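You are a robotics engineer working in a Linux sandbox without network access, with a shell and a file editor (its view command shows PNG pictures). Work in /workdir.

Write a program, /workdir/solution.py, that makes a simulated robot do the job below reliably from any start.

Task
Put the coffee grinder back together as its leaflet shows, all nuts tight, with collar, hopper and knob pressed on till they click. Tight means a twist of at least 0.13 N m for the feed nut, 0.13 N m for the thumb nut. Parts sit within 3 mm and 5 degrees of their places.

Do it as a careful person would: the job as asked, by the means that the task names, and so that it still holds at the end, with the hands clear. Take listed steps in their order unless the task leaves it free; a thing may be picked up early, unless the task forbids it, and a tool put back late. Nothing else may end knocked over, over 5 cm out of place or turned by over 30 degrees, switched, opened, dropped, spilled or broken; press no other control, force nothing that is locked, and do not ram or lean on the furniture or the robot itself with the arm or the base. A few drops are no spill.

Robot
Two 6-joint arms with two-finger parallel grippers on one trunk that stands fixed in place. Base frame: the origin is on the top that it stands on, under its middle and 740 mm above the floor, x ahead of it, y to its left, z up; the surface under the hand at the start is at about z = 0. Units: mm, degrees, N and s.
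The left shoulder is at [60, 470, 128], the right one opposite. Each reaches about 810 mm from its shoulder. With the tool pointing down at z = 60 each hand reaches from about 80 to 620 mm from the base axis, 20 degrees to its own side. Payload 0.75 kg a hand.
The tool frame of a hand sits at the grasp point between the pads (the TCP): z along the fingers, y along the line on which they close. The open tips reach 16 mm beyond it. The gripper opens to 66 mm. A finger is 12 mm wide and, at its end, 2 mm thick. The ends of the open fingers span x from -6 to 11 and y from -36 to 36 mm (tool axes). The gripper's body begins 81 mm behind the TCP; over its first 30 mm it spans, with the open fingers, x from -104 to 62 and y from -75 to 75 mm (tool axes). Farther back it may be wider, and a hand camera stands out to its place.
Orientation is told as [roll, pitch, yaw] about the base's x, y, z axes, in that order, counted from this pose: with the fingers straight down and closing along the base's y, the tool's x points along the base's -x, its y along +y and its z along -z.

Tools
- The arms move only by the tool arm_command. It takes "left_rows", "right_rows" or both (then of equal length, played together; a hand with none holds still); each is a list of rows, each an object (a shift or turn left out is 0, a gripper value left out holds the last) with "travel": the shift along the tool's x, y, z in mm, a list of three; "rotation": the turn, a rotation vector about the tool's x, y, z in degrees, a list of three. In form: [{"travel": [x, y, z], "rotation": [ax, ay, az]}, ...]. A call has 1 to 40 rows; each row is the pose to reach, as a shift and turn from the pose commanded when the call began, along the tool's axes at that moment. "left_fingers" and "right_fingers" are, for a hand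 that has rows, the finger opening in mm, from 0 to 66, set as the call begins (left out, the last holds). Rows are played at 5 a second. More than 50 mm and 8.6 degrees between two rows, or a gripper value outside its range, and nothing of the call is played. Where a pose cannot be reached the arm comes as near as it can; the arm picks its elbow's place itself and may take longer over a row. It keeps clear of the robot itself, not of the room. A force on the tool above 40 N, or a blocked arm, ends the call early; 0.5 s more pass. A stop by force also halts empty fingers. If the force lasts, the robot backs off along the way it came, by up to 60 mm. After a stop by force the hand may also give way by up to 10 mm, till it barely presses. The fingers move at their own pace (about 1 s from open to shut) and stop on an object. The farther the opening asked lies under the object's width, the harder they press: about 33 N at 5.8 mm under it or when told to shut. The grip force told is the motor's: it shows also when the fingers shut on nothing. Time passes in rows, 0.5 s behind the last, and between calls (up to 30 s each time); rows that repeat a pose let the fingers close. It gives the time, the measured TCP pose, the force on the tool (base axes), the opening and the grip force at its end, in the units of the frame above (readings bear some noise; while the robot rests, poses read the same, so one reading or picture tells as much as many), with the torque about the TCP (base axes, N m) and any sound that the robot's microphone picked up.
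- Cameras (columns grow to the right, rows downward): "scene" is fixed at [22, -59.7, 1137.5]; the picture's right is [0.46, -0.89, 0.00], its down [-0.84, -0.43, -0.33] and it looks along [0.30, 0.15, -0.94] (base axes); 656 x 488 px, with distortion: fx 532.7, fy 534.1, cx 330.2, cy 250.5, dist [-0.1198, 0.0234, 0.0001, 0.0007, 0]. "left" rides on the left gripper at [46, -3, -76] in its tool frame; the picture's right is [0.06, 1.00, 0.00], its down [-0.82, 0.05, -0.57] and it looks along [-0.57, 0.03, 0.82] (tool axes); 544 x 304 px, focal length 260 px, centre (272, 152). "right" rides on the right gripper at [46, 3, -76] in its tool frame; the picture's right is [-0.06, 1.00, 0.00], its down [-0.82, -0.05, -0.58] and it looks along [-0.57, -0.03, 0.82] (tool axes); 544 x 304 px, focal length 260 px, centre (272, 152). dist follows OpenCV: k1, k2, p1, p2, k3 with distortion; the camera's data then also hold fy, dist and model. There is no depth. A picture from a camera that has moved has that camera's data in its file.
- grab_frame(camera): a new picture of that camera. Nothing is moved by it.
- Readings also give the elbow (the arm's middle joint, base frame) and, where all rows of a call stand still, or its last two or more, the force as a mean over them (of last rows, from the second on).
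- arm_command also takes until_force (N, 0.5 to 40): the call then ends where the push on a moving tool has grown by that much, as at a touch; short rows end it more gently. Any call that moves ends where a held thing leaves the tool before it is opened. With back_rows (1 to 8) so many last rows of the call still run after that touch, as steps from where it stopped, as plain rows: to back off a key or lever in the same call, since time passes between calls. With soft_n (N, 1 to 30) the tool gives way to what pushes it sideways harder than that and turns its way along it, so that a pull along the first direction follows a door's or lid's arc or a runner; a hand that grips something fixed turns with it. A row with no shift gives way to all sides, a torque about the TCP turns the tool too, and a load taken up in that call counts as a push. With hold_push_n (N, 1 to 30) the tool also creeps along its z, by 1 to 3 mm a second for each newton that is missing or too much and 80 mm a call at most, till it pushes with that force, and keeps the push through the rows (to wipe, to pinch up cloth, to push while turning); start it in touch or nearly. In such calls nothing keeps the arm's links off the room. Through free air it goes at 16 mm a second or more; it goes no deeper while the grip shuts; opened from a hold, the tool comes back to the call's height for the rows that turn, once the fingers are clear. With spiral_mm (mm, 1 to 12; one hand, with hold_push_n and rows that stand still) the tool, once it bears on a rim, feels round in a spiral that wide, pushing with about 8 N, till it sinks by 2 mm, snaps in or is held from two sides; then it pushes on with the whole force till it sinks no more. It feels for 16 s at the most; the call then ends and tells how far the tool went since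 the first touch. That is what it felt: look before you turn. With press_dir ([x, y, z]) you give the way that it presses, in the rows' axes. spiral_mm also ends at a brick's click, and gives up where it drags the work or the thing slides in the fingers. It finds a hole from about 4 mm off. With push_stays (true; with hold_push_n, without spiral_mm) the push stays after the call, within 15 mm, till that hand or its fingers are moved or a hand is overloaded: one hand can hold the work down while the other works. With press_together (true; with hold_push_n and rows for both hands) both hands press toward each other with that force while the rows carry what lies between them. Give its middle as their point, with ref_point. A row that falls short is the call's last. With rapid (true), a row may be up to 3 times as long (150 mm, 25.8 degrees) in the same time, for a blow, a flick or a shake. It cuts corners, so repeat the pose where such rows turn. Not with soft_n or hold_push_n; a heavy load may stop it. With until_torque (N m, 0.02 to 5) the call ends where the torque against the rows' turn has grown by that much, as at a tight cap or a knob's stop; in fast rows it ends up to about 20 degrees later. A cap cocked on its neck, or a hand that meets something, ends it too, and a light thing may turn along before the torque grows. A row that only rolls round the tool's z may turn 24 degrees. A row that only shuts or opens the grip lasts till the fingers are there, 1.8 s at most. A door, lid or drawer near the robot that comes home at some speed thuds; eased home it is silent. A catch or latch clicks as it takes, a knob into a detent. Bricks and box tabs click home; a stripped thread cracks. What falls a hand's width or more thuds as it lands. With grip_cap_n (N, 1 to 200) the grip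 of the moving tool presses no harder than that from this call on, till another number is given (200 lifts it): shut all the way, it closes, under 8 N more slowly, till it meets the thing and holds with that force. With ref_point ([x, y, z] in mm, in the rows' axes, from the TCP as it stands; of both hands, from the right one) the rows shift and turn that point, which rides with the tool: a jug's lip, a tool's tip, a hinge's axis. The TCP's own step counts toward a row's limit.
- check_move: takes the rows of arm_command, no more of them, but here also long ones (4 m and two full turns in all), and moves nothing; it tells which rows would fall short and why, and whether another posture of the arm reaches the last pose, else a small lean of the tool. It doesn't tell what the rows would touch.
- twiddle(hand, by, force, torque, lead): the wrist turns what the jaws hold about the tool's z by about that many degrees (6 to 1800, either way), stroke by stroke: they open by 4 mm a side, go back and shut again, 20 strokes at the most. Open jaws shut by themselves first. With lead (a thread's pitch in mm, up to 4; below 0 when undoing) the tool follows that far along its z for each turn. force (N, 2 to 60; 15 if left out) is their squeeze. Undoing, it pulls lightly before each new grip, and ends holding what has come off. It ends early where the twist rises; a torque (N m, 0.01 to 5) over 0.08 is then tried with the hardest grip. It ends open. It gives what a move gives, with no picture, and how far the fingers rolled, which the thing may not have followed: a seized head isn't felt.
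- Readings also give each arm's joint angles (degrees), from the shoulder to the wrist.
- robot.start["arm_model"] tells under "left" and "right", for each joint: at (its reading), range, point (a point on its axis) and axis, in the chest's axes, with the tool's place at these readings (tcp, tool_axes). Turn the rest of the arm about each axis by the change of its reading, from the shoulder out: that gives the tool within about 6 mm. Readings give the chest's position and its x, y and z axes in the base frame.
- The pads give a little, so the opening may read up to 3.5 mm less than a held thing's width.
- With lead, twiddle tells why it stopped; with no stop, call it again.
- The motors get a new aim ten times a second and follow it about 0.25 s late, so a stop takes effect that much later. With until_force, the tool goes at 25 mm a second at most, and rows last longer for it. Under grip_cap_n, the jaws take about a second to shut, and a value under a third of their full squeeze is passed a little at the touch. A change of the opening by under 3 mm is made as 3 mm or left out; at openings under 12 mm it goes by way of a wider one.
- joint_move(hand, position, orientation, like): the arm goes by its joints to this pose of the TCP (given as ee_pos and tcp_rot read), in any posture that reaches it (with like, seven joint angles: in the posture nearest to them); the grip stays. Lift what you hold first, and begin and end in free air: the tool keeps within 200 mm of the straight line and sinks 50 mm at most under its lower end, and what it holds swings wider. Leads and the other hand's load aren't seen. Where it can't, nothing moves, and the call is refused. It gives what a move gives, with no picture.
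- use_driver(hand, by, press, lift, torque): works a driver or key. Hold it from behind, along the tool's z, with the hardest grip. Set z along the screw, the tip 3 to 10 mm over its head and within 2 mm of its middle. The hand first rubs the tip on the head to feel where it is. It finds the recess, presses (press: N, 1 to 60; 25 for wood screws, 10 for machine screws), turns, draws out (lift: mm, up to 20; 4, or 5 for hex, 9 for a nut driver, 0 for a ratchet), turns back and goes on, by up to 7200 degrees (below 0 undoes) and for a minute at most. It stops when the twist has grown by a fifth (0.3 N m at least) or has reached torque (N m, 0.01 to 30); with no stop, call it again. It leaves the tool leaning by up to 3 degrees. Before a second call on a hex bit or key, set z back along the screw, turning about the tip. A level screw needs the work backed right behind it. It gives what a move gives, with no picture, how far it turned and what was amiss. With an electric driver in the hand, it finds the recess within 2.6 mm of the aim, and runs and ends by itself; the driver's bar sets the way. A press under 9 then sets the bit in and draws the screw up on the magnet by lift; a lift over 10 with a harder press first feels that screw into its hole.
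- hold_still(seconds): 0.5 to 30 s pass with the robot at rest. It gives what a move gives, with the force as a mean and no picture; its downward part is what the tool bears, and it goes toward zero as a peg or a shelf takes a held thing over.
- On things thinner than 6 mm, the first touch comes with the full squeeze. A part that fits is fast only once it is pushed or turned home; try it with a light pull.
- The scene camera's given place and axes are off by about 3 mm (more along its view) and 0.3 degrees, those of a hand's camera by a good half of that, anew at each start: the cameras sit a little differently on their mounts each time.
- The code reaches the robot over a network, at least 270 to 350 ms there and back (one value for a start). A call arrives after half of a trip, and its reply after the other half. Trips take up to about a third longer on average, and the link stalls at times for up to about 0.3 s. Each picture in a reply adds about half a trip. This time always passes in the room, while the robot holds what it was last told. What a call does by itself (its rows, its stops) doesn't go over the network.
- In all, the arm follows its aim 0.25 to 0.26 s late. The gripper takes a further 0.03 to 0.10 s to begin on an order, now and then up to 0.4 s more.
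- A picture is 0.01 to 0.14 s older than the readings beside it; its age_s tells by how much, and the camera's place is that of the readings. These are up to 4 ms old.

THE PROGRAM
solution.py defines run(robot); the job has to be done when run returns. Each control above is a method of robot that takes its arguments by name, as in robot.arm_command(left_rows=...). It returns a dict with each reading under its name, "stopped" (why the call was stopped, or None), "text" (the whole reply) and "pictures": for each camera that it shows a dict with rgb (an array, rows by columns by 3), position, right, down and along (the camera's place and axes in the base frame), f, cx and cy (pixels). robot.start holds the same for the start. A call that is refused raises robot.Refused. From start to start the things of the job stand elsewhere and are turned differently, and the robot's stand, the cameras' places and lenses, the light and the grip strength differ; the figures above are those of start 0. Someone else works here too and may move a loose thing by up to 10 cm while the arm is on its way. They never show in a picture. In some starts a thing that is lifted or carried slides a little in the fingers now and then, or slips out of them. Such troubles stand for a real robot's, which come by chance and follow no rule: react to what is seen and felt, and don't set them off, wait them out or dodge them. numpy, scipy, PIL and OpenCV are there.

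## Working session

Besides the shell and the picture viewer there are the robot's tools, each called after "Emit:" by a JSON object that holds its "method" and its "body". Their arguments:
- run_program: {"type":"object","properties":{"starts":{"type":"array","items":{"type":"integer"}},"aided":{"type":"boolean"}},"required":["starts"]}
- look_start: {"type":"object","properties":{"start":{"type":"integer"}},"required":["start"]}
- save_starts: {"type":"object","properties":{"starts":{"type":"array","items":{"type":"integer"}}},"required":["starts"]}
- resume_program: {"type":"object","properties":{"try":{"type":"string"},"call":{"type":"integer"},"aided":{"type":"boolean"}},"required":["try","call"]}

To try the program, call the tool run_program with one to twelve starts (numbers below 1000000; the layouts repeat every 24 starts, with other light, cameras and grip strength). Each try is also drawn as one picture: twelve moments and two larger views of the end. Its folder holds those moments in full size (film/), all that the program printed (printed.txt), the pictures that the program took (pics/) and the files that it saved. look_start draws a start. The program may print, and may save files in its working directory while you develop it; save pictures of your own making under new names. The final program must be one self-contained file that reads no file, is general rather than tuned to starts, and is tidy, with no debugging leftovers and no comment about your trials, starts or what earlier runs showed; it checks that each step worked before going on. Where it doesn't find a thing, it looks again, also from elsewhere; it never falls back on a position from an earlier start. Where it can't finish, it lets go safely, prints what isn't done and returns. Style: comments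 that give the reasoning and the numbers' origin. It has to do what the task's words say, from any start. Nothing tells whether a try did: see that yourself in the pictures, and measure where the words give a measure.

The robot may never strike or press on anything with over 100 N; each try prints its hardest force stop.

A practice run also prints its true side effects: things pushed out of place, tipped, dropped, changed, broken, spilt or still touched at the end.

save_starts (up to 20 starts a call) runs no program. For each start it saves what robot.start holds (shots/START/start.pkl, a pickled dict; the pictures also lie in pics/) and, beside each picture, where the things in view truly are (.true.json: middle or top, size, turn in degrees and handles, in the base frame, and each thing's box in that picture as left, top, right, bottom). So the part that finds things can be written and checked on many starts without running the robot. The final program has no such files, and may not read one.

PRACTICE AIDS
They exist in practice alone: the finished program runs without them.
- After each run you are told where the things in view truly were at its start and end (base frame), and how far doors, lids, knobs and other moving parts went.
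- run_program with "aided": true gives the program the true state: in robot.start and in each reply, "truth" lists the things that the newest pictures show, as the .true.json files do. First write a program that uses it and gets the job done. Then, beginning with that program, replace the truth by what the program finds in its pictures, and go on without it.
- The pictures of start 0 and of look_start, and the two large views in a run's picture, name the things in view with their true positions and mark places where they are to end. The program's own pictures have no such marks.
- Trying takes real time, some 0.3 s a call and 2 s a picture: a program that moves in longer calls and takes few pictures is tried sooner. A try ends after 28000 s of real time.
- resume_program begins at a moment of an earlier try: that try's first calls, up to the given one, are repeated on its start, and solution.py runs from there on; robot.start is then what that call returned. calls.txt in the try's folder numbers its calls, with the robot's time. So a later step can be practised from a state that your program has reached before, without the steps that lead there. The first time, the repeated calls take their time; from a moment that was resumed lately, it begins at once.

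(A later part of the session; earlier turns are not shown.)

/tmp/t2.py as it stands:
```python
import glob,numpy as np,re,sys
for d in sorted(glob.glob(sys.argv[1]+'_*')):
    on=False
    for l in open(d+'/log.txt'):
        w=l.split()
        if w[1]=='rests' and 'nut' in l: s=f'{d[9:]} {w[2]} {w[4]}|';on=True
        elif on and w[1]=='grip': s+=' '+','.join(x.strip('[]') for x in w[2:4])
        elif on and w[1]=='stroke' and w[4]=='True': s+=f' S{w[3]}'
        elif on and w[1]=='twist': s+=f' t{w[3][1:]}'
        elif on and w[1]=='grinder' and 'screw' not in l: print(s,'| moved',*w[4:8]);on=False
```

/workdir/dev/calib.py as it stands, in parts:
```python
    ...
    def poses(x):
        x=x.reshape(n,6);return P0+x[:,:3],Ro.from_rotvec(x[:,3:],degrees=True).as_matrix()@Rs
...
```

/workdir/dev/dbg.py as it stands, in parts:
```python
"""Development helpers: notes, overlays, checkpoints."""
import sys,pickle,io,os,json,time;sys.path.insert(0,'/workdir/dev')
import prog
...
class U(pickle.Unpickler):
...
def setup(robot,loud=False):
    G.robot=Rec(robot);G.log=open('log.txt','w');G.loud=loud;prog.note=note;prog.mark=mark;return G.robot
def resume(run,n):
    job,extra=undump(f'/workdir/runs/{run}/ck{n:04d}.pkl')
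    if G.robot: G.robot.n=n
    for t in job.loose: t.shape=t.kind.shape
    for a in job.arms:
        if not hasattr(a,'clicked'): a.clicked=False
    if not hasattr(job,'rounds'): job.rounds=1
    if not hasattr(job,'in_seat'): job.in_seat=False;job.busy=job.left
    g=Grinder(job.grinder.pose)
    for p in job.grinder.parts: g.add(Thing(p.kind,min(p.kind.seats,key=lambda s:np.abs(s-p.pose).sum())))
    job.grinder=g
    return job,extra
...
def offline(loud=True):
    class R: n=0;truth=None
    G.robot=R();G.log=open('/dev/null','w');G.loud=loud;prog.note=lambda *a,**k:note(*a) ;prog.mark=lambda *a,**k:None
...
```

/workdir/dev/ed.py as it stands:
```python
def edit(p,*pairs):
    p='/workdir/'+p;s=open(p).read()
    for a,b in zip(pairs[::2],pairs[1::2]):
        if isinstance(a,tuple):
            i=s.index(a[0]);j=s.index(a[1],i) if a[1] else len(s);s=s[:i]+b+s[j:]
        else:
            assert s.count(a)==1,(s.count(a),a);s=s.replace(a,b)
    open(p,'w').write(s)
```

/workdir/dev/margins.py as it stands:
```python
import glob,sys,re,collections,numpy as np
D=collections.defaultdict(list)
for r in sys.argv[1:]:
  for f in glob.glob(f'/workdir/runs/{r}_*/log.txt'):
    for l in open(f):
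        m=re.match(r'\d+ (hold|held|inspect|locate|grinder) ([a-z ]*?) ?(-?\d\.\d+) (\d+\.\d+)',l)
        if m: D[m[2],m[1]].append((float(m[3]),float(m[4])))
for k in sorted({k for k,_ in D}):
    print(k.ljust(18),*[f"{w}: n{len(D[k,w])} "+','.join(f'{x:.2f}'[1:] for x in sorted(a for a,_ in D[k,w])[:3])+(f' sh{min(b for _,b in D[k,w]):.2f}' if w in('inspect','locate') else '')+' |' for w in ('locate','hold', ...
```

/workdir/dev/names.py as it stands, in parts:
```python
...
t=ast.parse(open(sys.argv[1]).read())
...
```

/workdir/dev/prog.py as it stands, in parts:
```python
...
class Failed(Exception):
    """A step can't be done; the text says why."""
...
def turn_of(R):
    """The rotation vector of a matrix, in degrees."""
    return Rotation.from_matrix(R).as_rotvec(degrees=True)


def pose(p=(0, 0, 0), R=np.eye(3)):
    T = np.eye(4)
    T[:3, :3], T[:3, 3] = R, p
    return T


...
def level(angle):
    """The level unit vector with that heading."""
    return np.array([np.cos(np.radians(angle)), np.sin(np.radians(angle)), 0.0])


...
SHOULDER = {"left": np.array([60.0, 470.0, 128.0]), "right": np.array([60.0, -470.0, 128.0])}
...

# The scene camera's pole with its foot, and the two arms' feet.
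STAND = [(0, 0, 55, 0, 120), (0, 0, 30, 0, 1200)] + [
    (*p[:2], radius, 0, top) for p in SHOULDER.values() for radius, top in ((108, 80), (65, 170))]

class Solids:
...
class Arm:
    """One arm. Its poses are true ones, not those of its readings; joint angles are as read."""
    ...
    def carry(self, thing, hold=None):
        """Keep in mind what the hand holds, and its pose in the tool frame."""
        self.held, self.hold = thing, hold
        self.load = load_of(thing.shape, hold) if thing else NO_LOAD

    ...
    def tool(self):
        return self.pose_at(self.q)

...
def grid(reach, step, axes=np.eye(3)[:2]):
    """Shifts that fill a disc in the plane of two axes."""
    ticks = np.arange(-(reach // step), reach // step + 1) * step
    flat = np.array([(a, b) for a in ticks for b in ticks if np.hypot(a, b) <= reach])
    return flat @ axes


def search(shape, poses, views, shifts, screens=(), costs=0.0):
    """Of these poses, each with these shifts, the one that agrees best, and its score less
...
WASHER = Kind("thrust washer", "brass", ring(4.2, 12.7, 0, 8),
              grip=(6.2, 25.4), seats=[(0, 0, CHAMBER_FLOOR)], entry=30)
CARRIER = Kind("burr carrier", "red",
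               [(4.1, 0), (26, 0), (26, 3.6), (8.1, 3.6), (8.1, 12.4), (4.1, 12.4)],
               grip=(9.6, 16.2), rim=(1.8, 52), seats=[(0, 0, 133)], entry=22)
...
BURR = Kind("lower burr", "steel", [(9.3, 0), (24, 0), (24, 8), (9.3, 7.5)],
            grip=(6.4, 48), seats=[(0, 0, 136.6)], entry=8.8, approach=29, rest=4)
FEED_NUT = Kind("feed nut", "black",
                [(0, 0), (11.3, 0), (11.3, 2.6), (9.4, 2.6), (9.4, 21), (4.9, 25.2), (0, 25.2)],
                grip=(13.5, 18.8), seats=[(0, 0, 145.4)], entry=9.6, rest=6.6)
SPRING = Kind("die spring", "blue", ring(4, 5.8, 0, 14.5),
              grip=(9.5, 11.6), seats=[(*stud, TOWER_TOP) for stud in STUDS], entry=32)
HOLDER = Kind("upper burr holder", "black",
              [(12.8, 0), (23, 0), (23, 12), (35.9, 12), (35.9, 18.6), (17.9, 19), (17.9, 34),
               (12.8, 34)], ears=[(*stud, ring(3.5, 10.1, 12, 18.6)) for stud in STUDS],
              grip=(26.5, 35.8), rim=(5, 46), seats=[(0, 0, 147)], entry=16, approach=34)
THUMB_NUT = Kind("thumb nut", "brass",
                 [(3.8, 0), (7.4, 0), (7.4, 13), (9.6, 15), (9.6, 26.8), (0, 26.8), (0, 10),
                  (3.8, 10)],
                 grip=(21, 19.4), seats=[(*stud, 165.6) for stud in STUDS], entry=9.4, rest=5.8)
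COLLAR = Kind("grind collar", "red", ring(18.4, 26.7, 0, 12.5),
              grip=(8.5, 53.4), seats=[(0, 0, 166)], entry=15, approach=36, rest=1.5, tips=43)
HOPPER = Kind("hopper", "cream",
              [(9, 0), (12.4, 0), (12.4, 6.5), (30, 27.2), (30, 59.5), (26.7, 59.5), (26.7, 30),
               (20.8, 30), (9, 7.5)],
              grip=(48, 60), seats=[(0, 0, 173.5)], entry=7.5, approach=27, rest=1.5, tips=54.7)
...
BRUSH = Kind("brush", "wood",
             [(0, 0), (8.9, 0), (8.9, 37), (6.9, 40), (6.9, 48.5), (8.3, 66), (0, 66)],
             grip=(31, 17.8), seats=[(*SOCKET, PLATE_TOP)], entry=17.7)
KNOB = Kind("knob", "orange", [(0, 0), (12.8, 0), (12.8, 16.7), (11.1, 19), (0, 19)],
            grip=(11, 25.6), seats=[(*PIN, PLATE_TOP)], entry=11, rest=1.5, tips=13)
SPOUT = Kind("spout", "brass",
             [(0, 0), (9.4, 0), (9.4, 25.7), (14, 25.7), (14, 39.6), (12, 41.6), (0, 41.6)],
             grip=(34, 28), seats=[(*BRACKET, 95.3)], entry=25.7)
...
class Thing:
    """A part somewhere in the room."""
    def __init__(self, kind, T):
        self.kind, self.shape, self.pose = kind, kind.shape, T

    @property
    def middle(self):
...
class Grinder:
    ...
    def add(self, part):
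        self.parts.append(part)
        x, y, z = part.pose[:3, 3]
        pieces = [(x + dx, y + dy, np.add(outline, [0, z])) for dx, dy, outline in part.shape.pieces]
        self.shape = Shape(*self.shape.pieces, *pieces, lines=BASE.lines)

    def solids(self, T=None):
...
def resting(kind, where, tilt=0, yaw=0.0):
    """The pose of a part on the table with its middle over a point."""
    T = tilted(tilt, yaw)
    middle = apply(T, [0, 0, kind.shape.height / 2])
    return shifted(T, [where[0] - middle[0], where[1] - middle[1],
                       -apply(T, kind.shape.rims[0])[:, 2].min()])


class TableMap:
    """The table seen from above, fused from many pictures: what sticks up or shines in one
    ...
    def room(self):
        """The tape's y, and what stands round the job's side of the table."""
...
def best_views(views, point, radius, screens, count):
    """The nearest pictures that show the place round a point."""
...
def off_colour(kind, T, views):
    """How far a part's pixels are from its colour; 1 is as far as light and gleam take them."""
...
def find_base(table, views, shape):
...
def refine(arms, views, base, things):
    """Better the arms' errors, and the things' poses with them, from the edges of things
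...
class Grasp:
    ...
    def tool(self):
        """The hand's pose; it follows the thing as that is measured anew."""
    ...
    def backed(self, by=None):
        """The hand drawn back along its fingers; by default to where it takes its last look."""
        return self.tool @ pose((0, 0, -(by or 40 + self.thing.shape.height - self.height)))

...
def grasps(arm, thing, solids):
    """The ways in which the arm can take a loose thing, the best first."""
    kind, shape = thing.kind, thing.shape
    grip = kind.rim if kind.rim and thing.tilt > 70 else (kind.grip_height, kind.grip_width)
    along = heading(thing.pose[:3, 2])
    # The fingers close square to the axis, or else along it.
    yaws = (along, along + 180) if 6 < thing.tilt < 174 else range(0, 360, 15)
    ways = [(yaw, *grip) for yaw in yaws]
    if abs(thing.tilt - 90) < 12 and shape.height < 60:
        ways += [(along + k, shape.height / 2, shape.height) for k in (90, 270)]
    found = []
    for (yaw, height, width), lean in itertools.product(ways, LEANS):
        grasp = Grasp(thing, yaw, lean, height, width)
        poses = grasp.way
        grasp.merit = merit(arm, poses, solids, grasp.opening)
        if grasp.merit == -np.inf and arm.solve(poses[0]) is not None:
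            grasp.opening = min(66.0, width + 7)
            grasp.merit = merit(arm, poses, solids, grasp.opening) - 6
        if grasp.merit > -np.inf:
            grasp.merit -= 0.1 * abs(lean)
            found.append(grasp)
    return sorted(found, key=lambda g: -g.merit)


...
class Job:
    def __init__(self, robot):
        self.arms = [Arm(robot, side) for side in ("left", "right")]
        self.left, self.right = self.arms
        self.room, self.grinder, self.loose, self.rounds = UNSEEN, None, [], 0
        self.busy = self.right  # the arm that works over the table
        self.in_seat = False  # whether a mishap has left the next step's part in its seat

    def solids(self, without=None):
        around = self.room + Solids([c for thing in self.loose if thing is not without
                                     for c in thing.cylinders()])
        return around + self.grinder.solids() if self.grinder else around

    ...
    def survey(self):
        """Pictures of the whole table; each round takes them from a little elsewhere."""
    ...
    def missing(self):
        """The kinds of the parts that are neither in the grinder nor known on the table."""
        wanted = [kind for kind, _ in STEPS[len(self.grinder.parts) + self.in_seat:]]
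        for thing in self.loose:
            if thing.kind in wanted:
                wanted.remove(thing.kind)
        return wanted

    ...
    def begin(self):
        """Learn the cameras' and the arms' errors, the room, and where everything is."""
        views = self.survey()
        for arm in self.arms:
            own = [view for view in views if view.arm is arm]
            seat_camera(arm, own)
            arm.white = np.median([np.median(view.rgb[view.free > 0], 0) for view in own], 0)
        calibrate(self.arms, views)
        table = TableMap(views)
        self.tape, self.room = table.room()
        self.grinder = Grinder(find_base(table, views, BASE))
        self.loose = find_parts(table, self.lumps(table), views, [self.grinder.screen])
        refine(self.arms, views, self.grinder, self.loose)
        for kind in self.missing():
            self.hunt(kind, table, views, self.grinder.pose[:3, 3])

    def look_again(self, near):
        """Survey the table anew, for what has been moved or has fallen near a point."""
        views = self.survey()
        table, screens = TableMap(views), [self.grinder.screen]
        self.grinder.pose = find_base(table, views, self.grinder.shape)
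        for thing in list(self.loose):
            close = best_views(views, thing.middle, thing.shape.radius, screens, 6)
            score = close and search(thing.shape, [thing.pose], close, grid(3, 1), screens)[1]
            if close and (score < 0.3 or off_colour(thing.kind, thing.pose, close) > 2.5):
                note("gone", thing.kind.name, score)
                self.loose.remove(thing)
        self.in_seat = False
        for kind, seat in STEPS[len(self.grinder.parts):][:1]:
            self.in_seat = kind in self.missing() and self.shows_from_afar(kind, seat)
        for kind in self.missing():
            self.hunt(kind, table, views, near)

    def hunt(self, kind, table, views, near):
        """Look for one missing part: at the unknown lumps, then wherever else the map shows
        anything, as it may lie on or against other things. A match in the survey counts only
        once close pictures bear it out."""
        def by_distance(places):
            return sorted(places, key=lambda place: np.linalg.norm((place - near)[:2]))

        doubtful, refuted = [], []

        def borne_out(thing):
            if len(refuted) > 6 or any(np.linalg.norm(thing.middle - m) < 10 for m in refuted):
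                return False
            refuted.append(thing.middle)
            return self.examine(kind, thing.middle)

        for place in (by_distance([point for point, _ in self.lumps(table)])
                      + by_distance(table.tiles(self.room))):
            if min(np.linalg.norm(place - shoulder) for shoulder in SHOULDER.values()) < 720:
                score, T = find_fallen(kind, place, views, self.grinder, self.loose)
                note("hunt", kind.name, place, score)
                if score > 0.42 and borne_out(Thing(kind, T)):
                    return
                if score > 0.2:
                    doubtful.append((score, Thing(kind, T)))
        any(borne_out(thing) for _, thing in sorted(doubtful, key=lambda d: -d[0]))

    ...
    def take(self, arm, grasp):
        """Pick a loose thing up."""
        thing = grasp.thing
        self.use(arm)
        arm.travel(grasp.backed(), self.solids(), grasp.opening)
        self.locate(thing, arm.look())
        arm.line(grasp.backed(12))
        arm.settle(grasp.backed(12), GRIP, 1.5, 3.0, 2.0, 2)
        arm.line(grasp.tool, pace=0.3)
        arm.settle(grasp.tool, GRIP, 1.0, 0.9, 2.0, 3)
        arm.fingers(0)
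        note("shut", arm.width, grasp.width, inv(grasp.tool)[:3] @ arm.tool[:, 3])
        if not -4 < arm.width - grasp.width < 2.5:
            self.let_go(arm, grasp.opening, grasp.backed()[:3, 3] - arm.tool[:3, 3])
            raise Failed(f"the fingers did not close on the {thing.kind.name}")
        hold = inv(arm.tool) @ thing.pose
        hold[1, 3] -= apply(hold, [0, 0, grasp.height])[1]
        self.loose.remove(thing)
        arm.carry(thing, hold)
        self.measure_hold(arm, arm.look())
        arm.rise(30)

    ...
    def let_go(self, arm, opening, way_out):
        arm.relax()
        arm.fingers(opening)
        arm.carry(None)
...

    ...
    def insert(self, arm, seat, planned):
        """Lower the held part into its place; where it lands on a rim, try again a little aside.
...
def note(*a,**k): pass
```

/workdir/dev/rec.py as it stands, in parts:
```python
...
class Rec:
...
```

```bash
cd /workdir; cat > /tmp/e4.py <<'EOF'
import sys; sys.path.insert(0,'/workdir/dev')
from ed import edit
edit('src/c_room.py',
'''# The scene camera's pole with its foot, and the two arms' feet.
''','''# The scene camera's pole with its foot, and the two arms' feet. These are as wide as the
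# robot itself takes them to be, after check_move.
''','((108, 80), (65, 170))','((119, 86), (65, 170))')
edit('src/g_find.py',
'''        self.kind, self.shape, self.pose = kind, kind.shape, T
''','''        self.kind, self.shape, self.pose = kind, kind.shape, T
        self.missed = []  # the hand's axes in grasps that have missed it
''')
edit('src/h_plan.py',
'''            grasp.merit -= 0.1 * abs(lean)
''','''            grasp.merit -= 0.1 * abs(lean) + 8 * sum(
                np.linalg.norm(turn_of(poses[0][:3, :3] @ R.T)) < 35 for R in thing.missed)
''')
edit('src/i_job.py',
'''            self.let_go(arm, grasp.opening, grasp.backed()[:3, 3] - arm.tool[:3, 3])
''','''            thing.missed.append(grasp.tool[:3, :3])
            self.let_go(arm, grasp.opening, grasp.backed()[:3, 3] - arm.tool[:3, 3])
''',
('''        refine(self.arms, views, self.grinder, self.loose)
''','''        self.in_seat = False
        for kind, seat'''),'''        refine(self.arms, views, self.grinder, self.loose)
        self.forget_unseen(views)
        for kind in self.missing():
            self.hunt(kind, table, views, self.grinder.pose[:3, 3])

    def forget_unseen(self, views):
        """Strike off the loose things that a survey doesn't show clearly where they are thought
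        to be. Parts score 0.4 and more; the yellow tape, taken for brass, up to 0.3."""
        screens = [self.grinder.screen]
        for thing in list(self.loose):
            close = best_views(views, thing.middle, thing.shape.radius, screens, 6)
            score = close and search(thing.shape, [thing.pose], close, grid(3, 1), screens)[1]
            if close and (score < 0.37 or off_colour(thing.kind, thing.pose, close) > 2.5):
                note("gone", thing.kind.name, score)
                self.loose.remove(thing)

    def look_again(self, near):
        """Survey the table anew, for what has been moved or has fallen near a point."""
        views = self.survey()
        table = TableMap(views)
        self.grinder.pose = find_base(table, views, self.grinder.shape)
        self.forget_unseen(views)
''',
'len(refuted) > 6','len(refuted) > 9','score > 0.42 and borne_out','score > 0.37 and borne_out')
edit('dev/dbg.py',"    for t in job.loose: t.shape=t.kind.shape\n","    for t in job.loose: t.shape=t.kind.shape;t.missed=getattr(t,'missed',[])\n    job.room=Solids(STAND,job.room.boxes)\n")
EOF
python /tmp/e4.py && python dev/build.py && python dev/names.py dev/prog.py; cat > /tmp/t5.py <<'EOF'
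import sys; sys.path.insert(0,'/workdir/dev')
from dbg import *
offline()
job,_=resume('041_start17',216);arm=job.left
for kind,r in ((CARRIER,140),(SPOUT,133),(SPRING,138),(SPRING,126),(WASHER,130),(FEED_NUT,130),(BURR,137),(COLLAR,140),(KNOB,128),(BRUSH,128),(HOLDER,160),(THUMB_NUT,130),(HOPPER,143)):
    th=Thing(kind,resting(kind,SHOULDER['left']+r*level(-52),90 if kind is THUMB_NUT else 0,30))
    job.loose=[th];s=job.solids(th);gs=grasps(arm,th,s)
    print(kind.name,r,len(gs),[(round(g.yaw),g.lean,round(g.merit,1)) for g in gs[:4]])
EOF
OMP_NUM_THREADS=1 python /tmp/t5.py | sed 's/np.float64//g'
```

```text
undefined set() {'CELL'}
unused set()
burr carrier 140 26 [(300, -24, (7.5)), (315, -24, (7.5)), (330, -24, (7.0)), (285, -24, (6.9))]
spout 133 9 [(315, -24, (4.6)), (300, -24, (4.3)), (315, -36, (3.4)), (300, -36, (3.1))]
die spring 138 25 [(300, -24, (7.5)), (315, -24, (7.5)), (300, -36, (6.4)), (315, -36, (6.3))]
die spring 126 2 [(315, -24, (-8.4)), (315, -36, (-9.6))]
thrust washer 130 4 [(315, -24, (1.6)), (300, -24, (1.3)), (315, -36, (0.4)), (300, -36, (0.1))]
feed nut 130 8 [(315, -24, (1.5)), (300, -24, (1.2)), (315, -36, (0.2)), (300, -36, (0.0))]
lower burr 137 9 [(300, -24, (7.5)), (315, -24, (7.5)), (300, -36, (6.4)), (315, -36, (6.3))]
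grind collar 140 9 [(300, -24, (7.5)), (315, -24, (7.5)), (300, -36, (6.4)), (315, -36, (6.3))]
knob 128 4 [(315, -24, (-0.4)), (300, -24, (-0.7)), (315, -36, (-1.6)), (300, -36, (-1.9))]
brush 128 4 [(315, -24, (-0.5)), (300, -24, (-0.8)), (315, -36, (-1.7)), (300, -36, (-2.0))]
upper burr holder 160 48 [(300, -24, (7.5)), (285, -24, (7.5)), (315, -24, (7.5)), (270, -24, (7.4))]
thumb nut 130 2 [(300, -24, (1.3)), (300, -36, (0.1))]
hopper 143 17 [(300, -24, (7.5)), (315, -24, (7.5)), (330, -24, (6.4)), (300, -36, (6.4))]
```

```bash
cd /workdir; for s in 9 10 12 13 14 15 16; do echo -n "$s: "; grep " press \| fetch .*\(collar\|hopper\|knob\)" runs/041_start$s/log.txt | grep -v "hopper lid" | awk '{ if ($2=="fetch") printf "| %s ", $3; else printf "%s/%.0f%s ", $3, $7, ($8=="True"?"*":"") }' | sed 's/\]//g'; echo; done; python /tmp/t2.py runs/041 2>&1 | tail -30; python dev/margins.py runs/041* 2>&1 | tail -50; grep -h "no room\|SLID" runs/041*/log.txt | cut -c1-140
```

```text
9: | grind 14/8 18/16 22/20* | hopper 14/4 18/19 22/24* | knob 14/12 18/19 22/21* 
10: | grind 14/11* | hopper 14/13 18/10 22/23* | knob 14/17* 
12: | grind 14/16 18/19 22/16 26/29* | hopper 14/8 18/15 22/25* | knob 14/14 18/16 22/18* 
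13: | grind 14/4 18/23 22/12 26/26* | hopper 14/9 18/9 22/25* | knob 14/15 18/16 22/19* 
14: | grind 14/8 18/18* | hopper 14/16 18/19 22/19* | knob 14/14 18/17 22/20 26/25* 
15: | grind 14/10 18/18* | hopper 14/10 18/16 22/15 26/26* | knob 14/10 18/21 22/21* 
16: | grind 14/8 18/20* | hopper 14/16 18/7 22/28* | knob 
start10 feed 6.60| | moved [-0.1 0.2 0.1] -0.35
start10 thumb 5.96| | moved [0.4 0.3 -0.2] 0.29
start10 thumb 5.59| | moved [0.2 0.5 -0.5] -0.17
start10 thumb 5.37| | moved [-0.3 0.2 0.0] -0.16
start12 feed 6.43| | moved [0.5 -0.5 0.0] -0.41
start12 thumb 4.77| | moved [0.4 -0.2 -0.5] -0.30
start12 thumb 4.73| | moved [0.3 0.1 0.2] 0.19
start12 thumb 5.45| | moved [-0.4 -0.1 -0.0] -0.13
start13 feed 5.90| | moved [-0.3 -0.4 -0.3] -0.21
start13 thumb 4.87| | moved [-0.3 -0.3 -0.4] 0.04
start13 thumb 5.52| | moved [-0.1 -0.0 0.2] 0.15
start13 thumb 4.77| | moved [-0.6 0.1 -0.2] -0.14
start14 feed 5.89| | moved [0.1 0.2 -0.2] -0.17
start14 thumb 5.99| | moved [0.5 -0.1 -0.1] 0.58
start14 thumb 2.79| | moved [0.0 -0.1 0.2] 0.44
start14 thumb 5.04| | moved [-0.3 -0.2 -0.6] -0.13
start15 feed 5.90| | moved [0.0 -0.0 -0.3] -0.07
start15 thumb 6.58| | moved [0.5 0.1 -0.2] 0.10
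start15 thumb 5.12| | moved [0.5 1.7 -0.1] 0.84
start15 thumb 5.21| | moved [-0.3 0.5 -0.1] 0.05
start16 feed 7.12| | moved [-0.1 0.3 0.3] -0.39
start16 thumb 5.31| | moved [0.1 -0.1 0.2] 0.01
start16 thumb 6.25| | moved [0.4 0.7 0.5] 0.20
start16 thumb 5.90| | moved [0.3 1.5 -0.0] 0.49
start9 feed 7.05| | moved [-0.8 0.0 0.3] -0.46
start9 thumb 3.61| | moved [-0.0 0.1 -0.1] 0.24
start9 thumb 5.98| | moved [-0.3 0.2 0.2] -0.12
start9 thumb 4.87| | moved [0.2 0.3 -0.2] -0.04
116 hold thrust washer 0.61 0.74 [1.1 -0.1 1.5] [-0.1 2.8 0.1] 23.80 SLID TRUE [2.0 -1.2 -0.5] tilt 2
410 hold die spring 0.36 0.61 [-0.7 0.2 1.5] [0.3 -2.3 0.0] 10.40 SLID TRUE [-2.9 1.2 2.3] tilt 0
617 hold thumb nut 0.44 0.75 [-0.4 -0.0 5.8] [0.1 4.0 -0.0] 17.60 SLID TRUE [-3.3 1.6 4.1] tilt 1
829 hold hopper 0.66 0.67 [-0.5 -0.3 5.0] [0.3 0.0 0.0] 58.70 SLID TRUE [71.7 -83.3 -26.1] tilt 0
973 hold knob 0.58 0.74 [-1.5 -0.1 4.7] [0.3 -0.5 0.1] 24.50 SLID TRUE [55.5 68.9 48.1] tilt 0
98 hold thrust washer 0.56 0.72 [-0.0 0.1 2.5] [0.2 0.2 0.0] 23.80 SLID TRUE [-0.9 -2.3 -0.4] tilt 1
456 hold thumb nut 0.60 0.77 [-0.8 0.1 0.9] [-0.2 -6.0 0.3] 17.80 SLID TRUE [-0.1 -1.5 -0.4] tilt 3
```

```bash
cd /workdir; for s in 9 12 15 16; do echo == $s; grep " stroke \| tighten \| twist \| rests .*nut" runs/041_start$s/log.txt | awk '{ if ($2=="rests") printf "\n%s: ", $3; else if ($2=="stroke") printf "s%.0f/%s ", $3, $6; else if ($2=="tighten") printf "T%.0f/%s ", $3,$5; else printf "[%s %s %.1f] ", $3,$4,$5 }'; echo; done
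```

```text
== 9

feed: s160/0.00 s319/0.06 s319/0.05 s319/0.01 s319/0.02 s319/0.00 s319/0.08 s127/-0.16 T17/-0.12 [1.60 0.21 -32.8] [0.55 0.23 -32.3] 
thumb: s159/0.00 s318/0.09 s319/0.07 s319/0.05 s319/0.07 s319/0.04 s318/0.05 s104/-0.18 T1/-0.14 [1.60 0.22 -48.8] [0.55 0.27 -48.0] 
thumb: s156/0.03 s319/0.06 s319/0.03 s319/0.05 s320/0.05 s319/0.06 s319/0.02 s115/-0.18 T5/-0.13 [1.60 0.21 -44.8] [0.55 0.28 -44.4] 
thumb: s159/0.05 s318/0.04 s319/0.03 s320/0.01 s319/0.04 s319/0.05 s319/0.00 s108/-0.25 T1/-0.15 [1.60 0.21 -48.6] [0.55 0.28 -48.2] 
== 12

feed: s164/0.00 s319/-0.01 s319/0.07 s319/0.08 s319/0.01 s319/0.07 s319/0.02 s101/-0.05 T13/-0.17 [1.60 0.21 -36.8] [0.55 0.20 -36.4] 
thumb: s175/0.02 s319/0.05 s319/0.04 s319/0.06 s319/0.02 s319/0.05 s319/0.04 s80/-0.37 T4/-0.23 [1.60 0.24 -46.0] [0.55 0.19 -45.8] 
thumb: s167/0.00 s318/0.05 s319/0.05 s319/0.01 s319/0.03 s320/0.09 s319/0.01 s89/-0.33 T13/-0.22 [1.60 0.10 -37.2] [1.03 0.29 -36.9] [0.55 0.31 -36.5] 
thumb: s158/0.01 s319/0.04 s319/0.04 s319/0.01 s319/0.04 s319/0.05 s319/0.03 s102/-0.10 T11/-0.11 [1.60 0.18 -38.5] [0.58 0.24 -38.3] [0.55 0.30 -37.8] 
== 15

feed: s155/0.02 s319/0.05 s319/0.03 s319/0.02 s319/0.04 s319/0.03 s319/0.07 s131/-0.12 T22/-0.12 [1.60 0.19 -28.0] [0.55 0.20 -27.7] 
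thumb: s184/0.07 s318/-0.02 s318/0.04 s319/0.03 s319/0.02 s319/0.02 s319/0.03 s91/-0.24 T13/-0.13 [1.60 0.19 -36.5] [0.57 0.28 -36.0] [0.55 0.26 -35.5] 
thumb: s171/0.03 s318/0.03 s319/0.06 s319/0.03 s319/0.04 s318/0.06 s318/0.03 s91/-0.26 T14/-0.13 [1.60 0.21 -35.6] [0.55 0.22 -35.2] 
thumb: s161/0.05 s319/0.04 s320/0.02 s319/0.00 s319/0.01 s319/0.09 s318/0.07 s112/-0.23 T5/-0.14 [1.60 0.24 -44.8] [0.55 0.26 -44.2] 
== 16

feed: s158/0.08 s319/0.05 s319/0.04 s319/0.00 s319/0.07 s319/0.02 s319/0.03 s117/-0.25 T13/-0.13 [1.60 0.23 -36.8] [0.55 0.21 -36.4] 
thumb: s173/0.05 s318/0.04 s319/0.01 s319/0.05 s320/0.00 s319/0.04 s320/0.02 s91/-0.30 T15/-0.17 [1.60 0.22 -35.5] [0.55 0.21 -35.2] 
thumb: s170/0.02 s318/0.09 s319/0.03 s319/0.04 s319/0.07 s318/0.03 s319/0.03 s93/-0.29 T2/-0.27 [1.60 0.19 -48.3] [0.55 0.22 -47.5] 
thumb: s157/0.04 s319/-0.02 s319/0.02 s319/0.03 s319/0.00 s320/0.00 s319/0.02 s106/-0.29 T2/-0.15 [1.60 0.22 -48.6] [0.55 0.27 -48.3] 
```

```bash
cd /workdir; cat > dev/sol_drop.py <<'EOF'
import sys; sys.path.insert(0,'/workdir/dev')
from dbg import *
def inject(p,seed):
    rng=np.random.default_rng(seed);old=Arm.command;done=set()
    def command(s,rows,fingers=None,**o):
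        if s.held and len(rows)>=12 and not o and s.held.kind not in done and s.tool[2,3]<110 and rng.random()<p and 'travel' in rows[0]:
            done.add(s.held.kind);k=int(rng.integers(4,9));name=s.held.kind.name
            old(s,rows[:k]);at=s.tool[:3,3]
            old(s,[{'travel':[0,0,0]}]*3,min(66,s.width+14));old(s,[{'travel':[0,0,0]}]*3,0)
            s.carry(None);s.lag=np.zeros(6);note('DROP',name,at)
            raise Failed('dropped '+name)
        return old(s,rows,fingers,**o)
    Arm.command=command
def run(robot):
    inject(0.45,int(robot.start['left_ee_pos'][0]*10))
    prog.run(setup(robot))
EOF
cp dev/sol_drop.py solution.py
```

```text
(no output)
```

Emit:
{"method": "run_program", "body": {"starts": [17,19,1,2], "aided": true}}

```text
start 17: the program ran to its end; ended at 3620 s after 1608 calls; force stops 0; side effects: none; picture: runs/043_start17/film.png
truly, at the start (base frame, mm): grinder motor base middle [359.0, 30.0, 88.0], turned -89.0 degrees; thrust washer middle [335.0, 248.0, 4.0], turned 137.0 degrees; burr carrier middle [145.0, 359.0, 6.0], turned -75.0 degrees; lower burr middle [49.0, 186.0, 4.0], turned -119.0 degrees; die spring middle [352.0, 392.0, 8.0], turned 110.0 degrees; die spring middle [325.0, 446.0, 8.0], turned -178.0 degrees; upper burr holder middle [443.0, 291.0, 17.0], turned 79.0 degrees; bean guard middle [176.0, 18.0, 11.0], turned -39.0 degrees; hopper lid middle [585.0, -16.0, 15.0], turned 43.0 degrees; grounds spout middle [264.0, 221.0, 21.0], turned -2.0 degrees; cleaning brush middle [307.0, -180.0, 34.0], turned 44.0 degrees; dosing cup middle [362.0, -268.0, 28.0], turned -172.0 degrees; feed nut middle [366.0, 174.0, 13.0], turned 124.0 degrees; thumb nut middle [247.0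, -219.0, 10.0], turned -122.0 degrees; thumb nut middle [327.0, -123.0, 10.0], turned -179.0 degrees; thumb nut middle [245.0, -116.0, 10.0], turned -41.0 degrees
truly, at the end (base frame, mm): grinder motor base middle [318.0, 104.0, 88.0], turned -81.0 degrees; upper burr holder middle [346.0, 116.0, 164.0], turned 39.0 degrees; bean guard middle [176.0, 18.0, 11.0], turned -39.0 degrees; hopper lid middle [585.0, -16.0, 15.0], turned 43.0 degrees; grounds spout middle [347.0, 428.0, 21.0], turned -3.0 degrees; cleaning brush middle [307.0, -180.0, 34.0], turned 44.0 degrees; dosing cup middle [362.0, -268.0, 28.0], turned -172.0 degrees; feed nut middle [351.0, 110.0, 158.0], turned 104.0 degrees; thumb nut middle [300.0, 231.0, 14.0], turned 128.0 degrees; thumb nut middle [393.0, 117.0, 179.0], turned 39.0 degrees; thumb nut middle [337.0, 71.0, 179.0], turned -18.0 degrees; grind collar middle [241.0, -288.0, 7.0], turned 91.0 degrees; bean hopper middle [429.0, 498.0, 30.0], turned -26.0 degrees; speed knob middle [437.0, 368.0, 10.0], turned 161.0 degrees; glass carafe middle [245.0, -510.0, 30.0], turned -90.0 degrees; carafe collar middle [255.0, -425.0, 8.0], turned -90.0 degrees
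Looking again: dropped hopper.
Looking again: dropped burr carrier.
Looking again: dropped lower burr.
Looking again: dropped die spring.
Looking again: dropped thumb nut.
Looking again: stopped in row 6 (left hand): the held thing left the tool; the commanded pose is now the measured one.
Looking again: stopped in row 6 (left hand): the held thing left the tool; the commanded pose is now the measured one.
Looking again: the fingers did not close on the hopper.
Looking again: stopped in row 7 (left hand): the held thing left the tool; the commanded pose is now the measured one.
Stopped: no hand can bring the thumb nut nearer. Not put in: thumb nut, grind collar, hopper, bean guard, hopper lid, brush, knob, spout, dosing cup

start 19: the program ran to its end; ended at 1175 s after 485 calls; force stops 0; side effects: none; picture: runs/043_start19/film.png
truly, at the start (base frame, mm): grinder motor base middle [356.0, 80.0, 88.0], turned -90.0 degrees; burr carrier middle [296.0, 489.0, 6.0], turned -180.0 degrees; lower burr middle [109.0, 167.0, 4.0], turned -155.0 degrees; die spring middle [125.0, 348.0, 8.0], turned -72.0 degrees; die spring middle [204.0, 416.0, 8.0], turned 113.0 degrees; die spring middle [435.0, 418.0, 8.0], turned -46.0 degrees; upper burr holder middle [396.0, 315.0, 17.0], turned -49.0 degrees; bean guard middle [355.0, -54.0, 11.0], turned 165.0 degrees; hopper lid middle [480.0, -200.0, 15.0], turned 93.0 degrees; grounds spout middle [172.0, 374.0, 21.0], turned -4.0 degrees; cleaning brush middle [173.0, -5.0, 34.0], turned 165.0 degrees; dosing cup middle [457.0, -54.0, 28.0], turned -12.0 degrees; feed nut middle [290.0, 336.0, 13.0], turned -76.0 degrees; thumb nut middle [183.0, 93.0, 10.0], turned -69.0 degrees; thumb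 nut middle [348.0, -120.0, 10.0], turned 57.0 degrees; thumb nut middle [370.0, -176.0, 10.0], turned 31.0 degrees
truly, at the end (base frame, mm): grinder motor base middle [356.0, 80.0, 88.0], turned -90.0 degrees; burr carrier middle [296.0, 489.0, 6.0], turned -180.0 degrees; lower burr middle [109.0, 167.0, 4.0], turned -155.0 degrees; die spring middle [125.0, 348.0, 8.0], turned -72.0 degrees; die spring middle [204.0, 416.0, 8.0], turned 113.0 degrees; die spring middle [435.0, 418.0, 8.0], turned -45.0 degrees; upper burr holder middle [418.0, 535.0, 17.0], turned -6.0 degrees; bean guard middle [355.0, -54.0, 11.0], turned 165.0 degrees; hopper lid middle [480.0, -200.0, 15.0], turned 93.0 degrees; grounds spout middle [172.0, 374.0, 21.0], turned -4.0 degrees; cleaning brush middle [173.0, -5.0, 34.0], turned 165.0 degrees; dosing cup middle [457.0, -54.0, 28.0], turned -12.0 degrees; feed nut middle [290.0, 336.0, 13.0], turned -76.0 degrees; thumb nut middle [183.0, 93.0, 10.0], turned -69.0 degrees; thumb nut middle [348.0, -120.0, 10.0], turned 57.0 degrees; thumb nut middle [370.0, -176.0, 10.0], turned 31.0 degrees
Looking again: dropped knob.
Looking again: dropped upper burr holder.
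Looking again: no hand can bring the knob nearer.
Looking again: no hand can bring the knob nearer.
Looking again: no hand can bring the knob nearer.
Stopped: no hand can bring the knob nearer. Not put in: thrust washer, burr carrier, lower burr, feed nut, die spring, die spring, die spring, upper burr holder, thumb nut, thumb nut, thumb nut, grind collar, hopper, bean guard, hopper lid, brush, knob, spout, dosing cup

start 1: the program ran to its end; ended at 3123 s after 1424 calls; force stops 0; side effects: none; picture: runs/043_start1/film.png
truly, at the start (base frame, mm): grinder motor base middle [362.0, 25.0, 88.0], turned -90.0 degrees; thrust washer middle [438.0, 159.0, 4.0], turned -94.0 degrees; burr carrier middle [204.0, 302.0, 6.0], turned 45.0 degrees; lower burr middle [372.0, 432.0, 4.0], turned -110.0 degrees; die spring middle [574.0, 37.0, 8.0], turned -72.0 degrees; die spring middle [434.0, 403.0, 8.0], turned 42.0 degrees; upper burr holder middle [433.0, 307.0, 17.0], turned -119.0 degrees; bean guard middle [524.0, -87.0, 11.0], turned -50.0 degrees; hopper lid middle [193.0, -117.0, 15.0], turned 89.0 degrees; grounds spout middle [280.0, 281.0, 21.0], turned 46.0 degrees; cleaning brush middle [271.0, 134.0, 34.0], turned 80.0 degrees; dosing cup middle [420.0, -190.0, 28.0], turned -76.0 degrees; feed nut middle [319.0, 226.0, 13.0], turned 53.0 degrees; thumb nut middle [265.0, 205.0, 10.0], turned 137.0 degrees; thumb nut middle [197.0, -183.0, 10.0], turned 92.0 degrees; thumb nut middle [155.0, -15.0, 10.0], turned 35.0 degrees
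truly, at the end (base frame, mm): grinder motor base middle [303.0, 93.0, 88.0], turned -86.0 degrees; burr carrier middle [337.0, 96.0, 139.0], turned 48.0 degrees; lower burr middle [337.0, 96.0, 141.0], turned -53.0 degrees; die spring middle [311.0, 367.0, 6.0], turned 29.0 degrees; upper burr holder middle [433.0, 307.0, 17.0], turned -119.0 degrees; bean guard middle [524.0, -87.0, 11.0], turned -50.0 degrees; hopper lid middle [193.0, -117.0, 15.0], turned 89.0 degrees; grounds spout middle [280.0, 281.0, 21.0], turned 46.0 degrees; cleaning brush middle [423.0, 627.0, 9.0], turned 69.0 degrees; dosing cup middle [420.0, -190.0, 28.0], turned -76.0 degrees; feed nut middle [337.0, 96.0, 158.0], turned 7.0 degrees; thumb nut middle [265.0, 205.0, 10.0], turned 137.0 degrees; thumb nut middle [197.0, -183.0, 10.0], turned 92.0 degrees; thumb nut middle [155.0, -15.0, 10.0], turned 35.0 degrees; grind collar middle [108.0, 149.0, 7.0], turned 64.0 degrees; bean hopper middle [97.0, -133.0, 30.0], turned -37.0 degrees
Looking again: dropped brush.
Looking again: dropped lower burr.
Looking again: the lower burr is not where it was.
Looking again: dropped die spring.
Looking again: a pose is out of the left arm's reach.
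Looking again: the die spring can't be taken so that it can be put in.
Looking again: a pose is out of the left arm's reach.
Looking again: a pose is out of the left arm's reach.
Looking again: a pose is out of the left arm's reach.
Stopped: a pose is out of the left arm's reach. Not put in: die spring, upper burr holder, thumb nut, thumb nut, thumb nut, grind collar, hopper, bean guard, hopper lid, brush, knob, spout, dosing cup

start 2: the program ran to its end; ended at 1253 s after 523 calls; force stops 0; side effects: none; picture: runs/043_start2/film.png
truly, at the start (base frame, mm): grinder motor base middle [398.0, 106.0, 88.0], turned -93.0 degrees; thrust washer middle [403.0, 243.0, 4.0], turned -124.0 degrees; burr carrier middle [188.0, 269.0, 6.0], turned -1.0 degrees; lower burr middle [271.0, 375.0, 4.0], turned 85.0 degrees; die spring middle [446.0, 234.0, 8.0], turned 122.0 degrees; upper burr holder middle [391.0, 409.0, 17.0], turned 146.0 degrees; bean guard middle [100.0, -27.0, 11.0], turned 110.0 degrees; hopper lid middle [475.0, -80.0, 15.0], turned -172.0 degrees; grounds spout middle [383.0, -38.0, 21.0], turned -168.0 degrees; cleaning brush middle [545.0, -67.0, 34.0], turned -94.0 degrees; dosing cup middle [593.0, 79.0, 28.0], turned -114.0 degrees; feed nut middle [272.0, 47.0, 13.0], turned -90.0 degrees; thumb nut middle [235.0, -76.0, 10.0], turned -127.0 degrees; thumb nut middle [96.0, -209.0, 10.0], turned -61.0 degrees; thumb nut middle [247.0, 182.0, 10.0], turned 21.0 degrees; grind collar middle [206.0, -3.0, 7.0], turned -46.0 degrees
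truly, at the end (base frame, mm): grinder motor base middle [398.0, 106.0, 88.0], turned -93.0 degrees; thrust washer middle [321.0, 531.0, 4.0], turned -85.0 degrees; burr carrier middle [188.0, 269.0, 6.0], turned -1.0 degrees; lower burr middle [271.0, 375.0, 4.0], turned 85.0 degrees; die spring middle [439.0, 521.0, 8.0], turned 80.0 degrees; bean guard middle [100.0, -27.0, 11.0], turned 110.0 degrees; hopper lid middle [447.0, 9.0, 15.0], turned 85.0 degrees; grounds spout middle [114.0, 180.0, 21.0], turned 171.0 degrees; cleaning brush middle [153.0, 90.0, 34.0], turned -54.0 degrees; dosing cup middle [593.0, 79.0, 28.0], turned -114.0 degrees; feed nut middle [272.0, 47.0, 13.0], turned -90.0 degrees; thumb nut middle [235.0, -76.0, 10.0], turned -127.0 degrees; thumb nut middle [96.0, -209.0, 10.0], turned -61.0 degrees; thumb nut middle [247.0, 182.0, 10.0], turned 21.0 degrees; grind collar middle [206.0, -3.0, 7.0], turned -46.0 degrees; bean hopper middle [222.0, 100.0, 30.0], turned -87.0 degrees
Looking again: dropped hopper lid.
Looking again: no hand can bring the hopper lid nearer.
Looking again: no hand can bring the hopper lid nearer.
Looking again: no hand can bring the hopper lid nearer.
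Looking again: no hand can bring the hopper lid nearer.
Stopped: no hand can bring the hopper lid nearer. Not put in: thrust washer, burr carrier, lower burr, feed nut, die spring, die spring, die spring, upper burr holder, thumb nut, thumb nut, thumb nut, grind collar, hopper, bean guard, hopper lid, brush, knob, spout, dosing cup
```

```bash
cd /workdir; for s in 17 19 1 2; do echo == $s; grep " DROP \| examine \| MISHAP \| gone \| stage \| slide " runs/043_start$s/log.txt | cut -c1-130 | tail -32; done
```

```text
== 17
584 DROP die spring [417.2 242.6 159.5]
584 MISHAP dropped die spring
662 examine die spring [414.4 244.1 7.5] 4 0.70 [413.9 244.0 7.5] 0.23
713 stage die spring left 4.73 330 45 11.60 [90.0 220.0 0.0] 0
785 stage thumb nut left 13.47 139.00 -24 19.40 [350.0 270.0 0.0] 0
902 stage thumb nut right 10.24 0.96 -24 19.40 [120.0 -70.0 0.0] 0
1025 stage thumb nut right 13.63 57.82 0 19.40 [106.6 -70.0 9.6] 90
1037 DROP thumb nut [234.9 -173.1 54.8]
1037 MISHAP dropped thumb nut
1117 examine thumb nut [133.4 -109.0 8.8] 4 0.47 [133.3 -109.5 10.9] 89.47
1117 stage thumb nut left 13.18 65.84 -24 19.40 [350.0 270.0 0.0] 0
1148 MISHAP stopped in row 6 (left hand): the held thing left the tool; the commanded pose is now the measured one
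1222 examine thumb nut [302.6 230.3 12.7] 4 0.60 [302.3 231.2 14.2] 179.70
1222 stage spout left 19.09 0 0 28 [360.0 330.0 0.0] 0
1238 stage spout left 19.50 330 0 28 [350.0 430.0 0.0] 0
1254 stage knob left 19.27 330 0 25.60 [160.0 230.0 0.0] 0
1271 stage knob left 19.20 285 0 25.60 [290.0 350.0 0.0] 0
1288 stage knob left 19.34 330 0 25.60 [440.0 370.0 0.0] 0
1305 stage hopper left 16.63 344.37 0 60 [280.0 350.0 0.0] 0
1313 MISHAP stopped in row 6 (left hand): the held thing left the tool; the commanded pose is now the measured one
1391 examine hopper [160.3 135.8 26.8] 4 0.72 [159.6 135.7 27.1] 56.00
1391 stage hopper left 16.52 337.47 0 60 [340.0 330.0 0.0] 0
1408 stage hopper left 19.08 330 0 60 [130.0 220.0 0.0] 0
1419 MISHAP the fingers did not close on the hopper
1484 gone hopper 0.01
1492 examine hopper [345.9 228.3 26.7] 4 0.65 [345.8 228.2 27.2] 56.15
1492 stage hopper left 13.94 -39.61 24 60 [90.0 190.0 0.0] 0
1504 MISHAP stopped in row 7 (left hand): the held thing left the tool; the commanded pose is now the measured one
1575 examine hopper [380.9 245.5 26.8] 4 0.63 [380.5 245.6 27.3] 56.02
1575 stage hopper left 17.50 117.57 0 60 [130.0 220.0 0.0] 0
1591 stage hopper left 16.49 285 -12 60 [430.0 500.0 0.0] 0
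1607 MISHAP no hand can bring the thumb nut nearer
== 19
64 slide [13.9 78.8 0.0] 80.00 ['knob']
64 stage knob left 18.69 30 0 25.60 [190.0 240.0 0.0] 0
80 DROP knob [445.6 203.0 148.8]
80 MISHAP dropped knob
158 examine knob [449.2 182.7 8.6] 4 0.69 [449.1 182.6 7.9] 179.67
158 slide [13.9 78.8 0.0] 80.00 ['knob']
158 stage upper burr holder left 17.37 330 0 35.80 [420.0 530.0 0.0] 0
170 DROP upper burr holder [423.6 403.2 85.6]
170 MISHAP dropped upper burr holder
240 gone die spring 0.03
250 examine die spring [205.2 416.8 10.2] 4 0.36 [204.6 415.0 10.1] 90.30
258 examine upper burr holder [416.9 397.1 18.2] 4 0.60 [416.7 397.1 18.7] 4.50
258 slide [13.9 78.8 0.0] 80.00 ['knob']
258 stage upper burr holder left 17.56 345 0 35.80 [420.0 530.0 0.0] 0
276 slide [13.9 78.8 0.0] 80.00 ['knob']
276 MISHAP no hand can bring the knob nearer
342 slide [13.9 78.8 0.0] 80.00 ['knob']
342 MISHAP no hand can bring the knob nearer
414 slide [13.9 78.8 0.0] 80.00 ['knob']
414 MISHAP no hand can bring the knob nearer
484 slide [13.9 78.8 0.0] 80.00 ['knob']
484 MISHAP no hand can bring the knob nearer
== 1
473 examine lower burr [379.0 226.9 4.1] 4 0.48 [378.9 226.7 4.5] 0.19
600 DROP die spring [332.2 348.0 128.8]
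600 MISHAP dropped die spring
668 gone brush 0.00
682 examine die spring [304.5 299.4 6.1] 4 0.56 [304.6 299.3 5.9] 90.01
688 examine brush [420.6 633.1 7.7] 3 0.39 [420.6 633.1 8.5] 90.22
743 stage die spring left 16.05 365.77 -24 14.50 [306.4 363.7 5.8] 90
758 stage die spring left 19.34 60.00 0 11.60 [303.2 372.5 5.8] 90
765 MISHAP a pose is out of the left arm's reach
843 stage die spring left 19.60 -60.00 0 11.60 [303.2 372.5 5.8] 90
861 stage die spring left 19.81 -20.00 0 11.60 [303.2 372.5 5.8] 90
877 stage die spring left 19.81 -20.00 0 11.60 [303.2 372.5 5.8] 90
897 stage die spring left 19.81 -20.00 0 11.60 [303.2 372.5 5.8] 90
912 stage die spring left 19.81 -20.00 0 11.60 [303.2 372.5 5.8] 90
928 stage die spring left 19.81 -20.00 0 11.60 [303.2 372.5 5.8] 90
946 stage die spring left 19.81 -20.00 0 11.60 [303.2 372.5 5.8] 90
962 MISHAP the die spring can't be taken so that it can be put in
1030 stage die spring left 19.81 -20.00 0 11.60 [303.2 372.5 5.8] 90
1048 stage die spring left 19.81 -20.00 0 11.60 [303.2 372.5 5.8] 90
1064 stage die spring left 19.81 -20.00 0 11.60 [303.2 372.5 5.8] 90
1081 stage die spring left 19.81 -20.00 0 11.60 [303.2 372.5 5.8] 90
1097 stage die spring left 19.81 -20.00 0 11.60 [303.2 372.5 5.8] 90
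1105 MISHAP a pose is out of the left arm's reach
1186 stage die spring left 19.60 -60.00 0 11.60 [303.2 372.5 5.8] 90
1205 stage die spring left 19.81 -20.00 0 11.60 [303.2 372.5 5.8] 90
1213 MISHAP a pose is out of the left arm's reach
1289 stage die spring left 19.61 -60.00 0 11.60 [303.2 372.5 5.8] 90
1296 MISHAP a pose is out of the left arm's reach
1375 stage die spring left 19.60 -60.00 0 11.60 [303.2 372.5 5.8] 90
1390 stage die spring left 19.81 -20.00 0 11.60 [303.2 372.5 5.8] 90
1406 stage die spring left 19.81 -20.00 0 11.60 [303.2 372.5 5.8] 90
1414 MISHAP a pose is out of the left arm's reach
== 2
64 slide [-13.0 73.9 0.0] 100.00 ['hopper lid', 'brush', 'die spring', 'thrust washer']
64 stage hopper lid right 14.59 45 12 20 [140.0 110.0 0.0] 0
81 DROP hopper lid [403.2 -14.2 116.7]
81 MISHAP dropped hopper lid
153 examine hopper lid [443.3 7.3 14.0] 2 0.69 [442.7 7.1 14.9] 179.82
153 slide [-13.0 73.9 0.0] 100.00 ['brush', 'die spring', 'thrust washer', 'hopper lid']
153 stage brush right 13.48 45 24 17.80 [150.0 90.0 0.0] 0
174 slide [-13.0 73.9 0.0] 100.00 ['die spring', 'thrust washer', 'hopper lid']
174 stage die spring left 18.53 45 0 11.60 [440.0 520.0 0.0] 0
191 slide [-13.0 73.9 0.0] 100.00 ['thrust washer', 'hopper lid']
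191 stage thrust washer left 18.93 330 0 25.40 [320.0 530.0 0.0] 0
208 slide [-13.0 73.9 0.0] 100.00 ['hopper lid']
208 stage spout left 17.60 300 12 28 [110.0 180.0 0.0] 0
229 slide [-13.0 73.9 0.0] 100.00 ['hopper lid']
229 stage hopper right 10.68 45 12 60 [220.0 100.0 0.0] 0
245 slide [-13.0 73.9 0.0] 100.00 ['hopper lid']
245 MISHAP no hand can bring the hopper lid nearer
314 slide [-13.0 73.9 0.0] 100.00 ['hopper lid']
314 MISHAP no hand can bring the hopper lid nearer
383 slide [-13.0 73.9 0.0] 100.00 ['hopper lid']
383 MISHAP no hand can bring the hopper lid nearer
453 slide [-13.0 73.9 0.0] 100.00 ['hopper lid']
453 MISHAP no hand can bring the hopper lid nearer
522 slide [-13.0 73.9 0.0] 100.00 ['hopper lid']
522 MISHAP no hand can bring the hopper lid nearer
```

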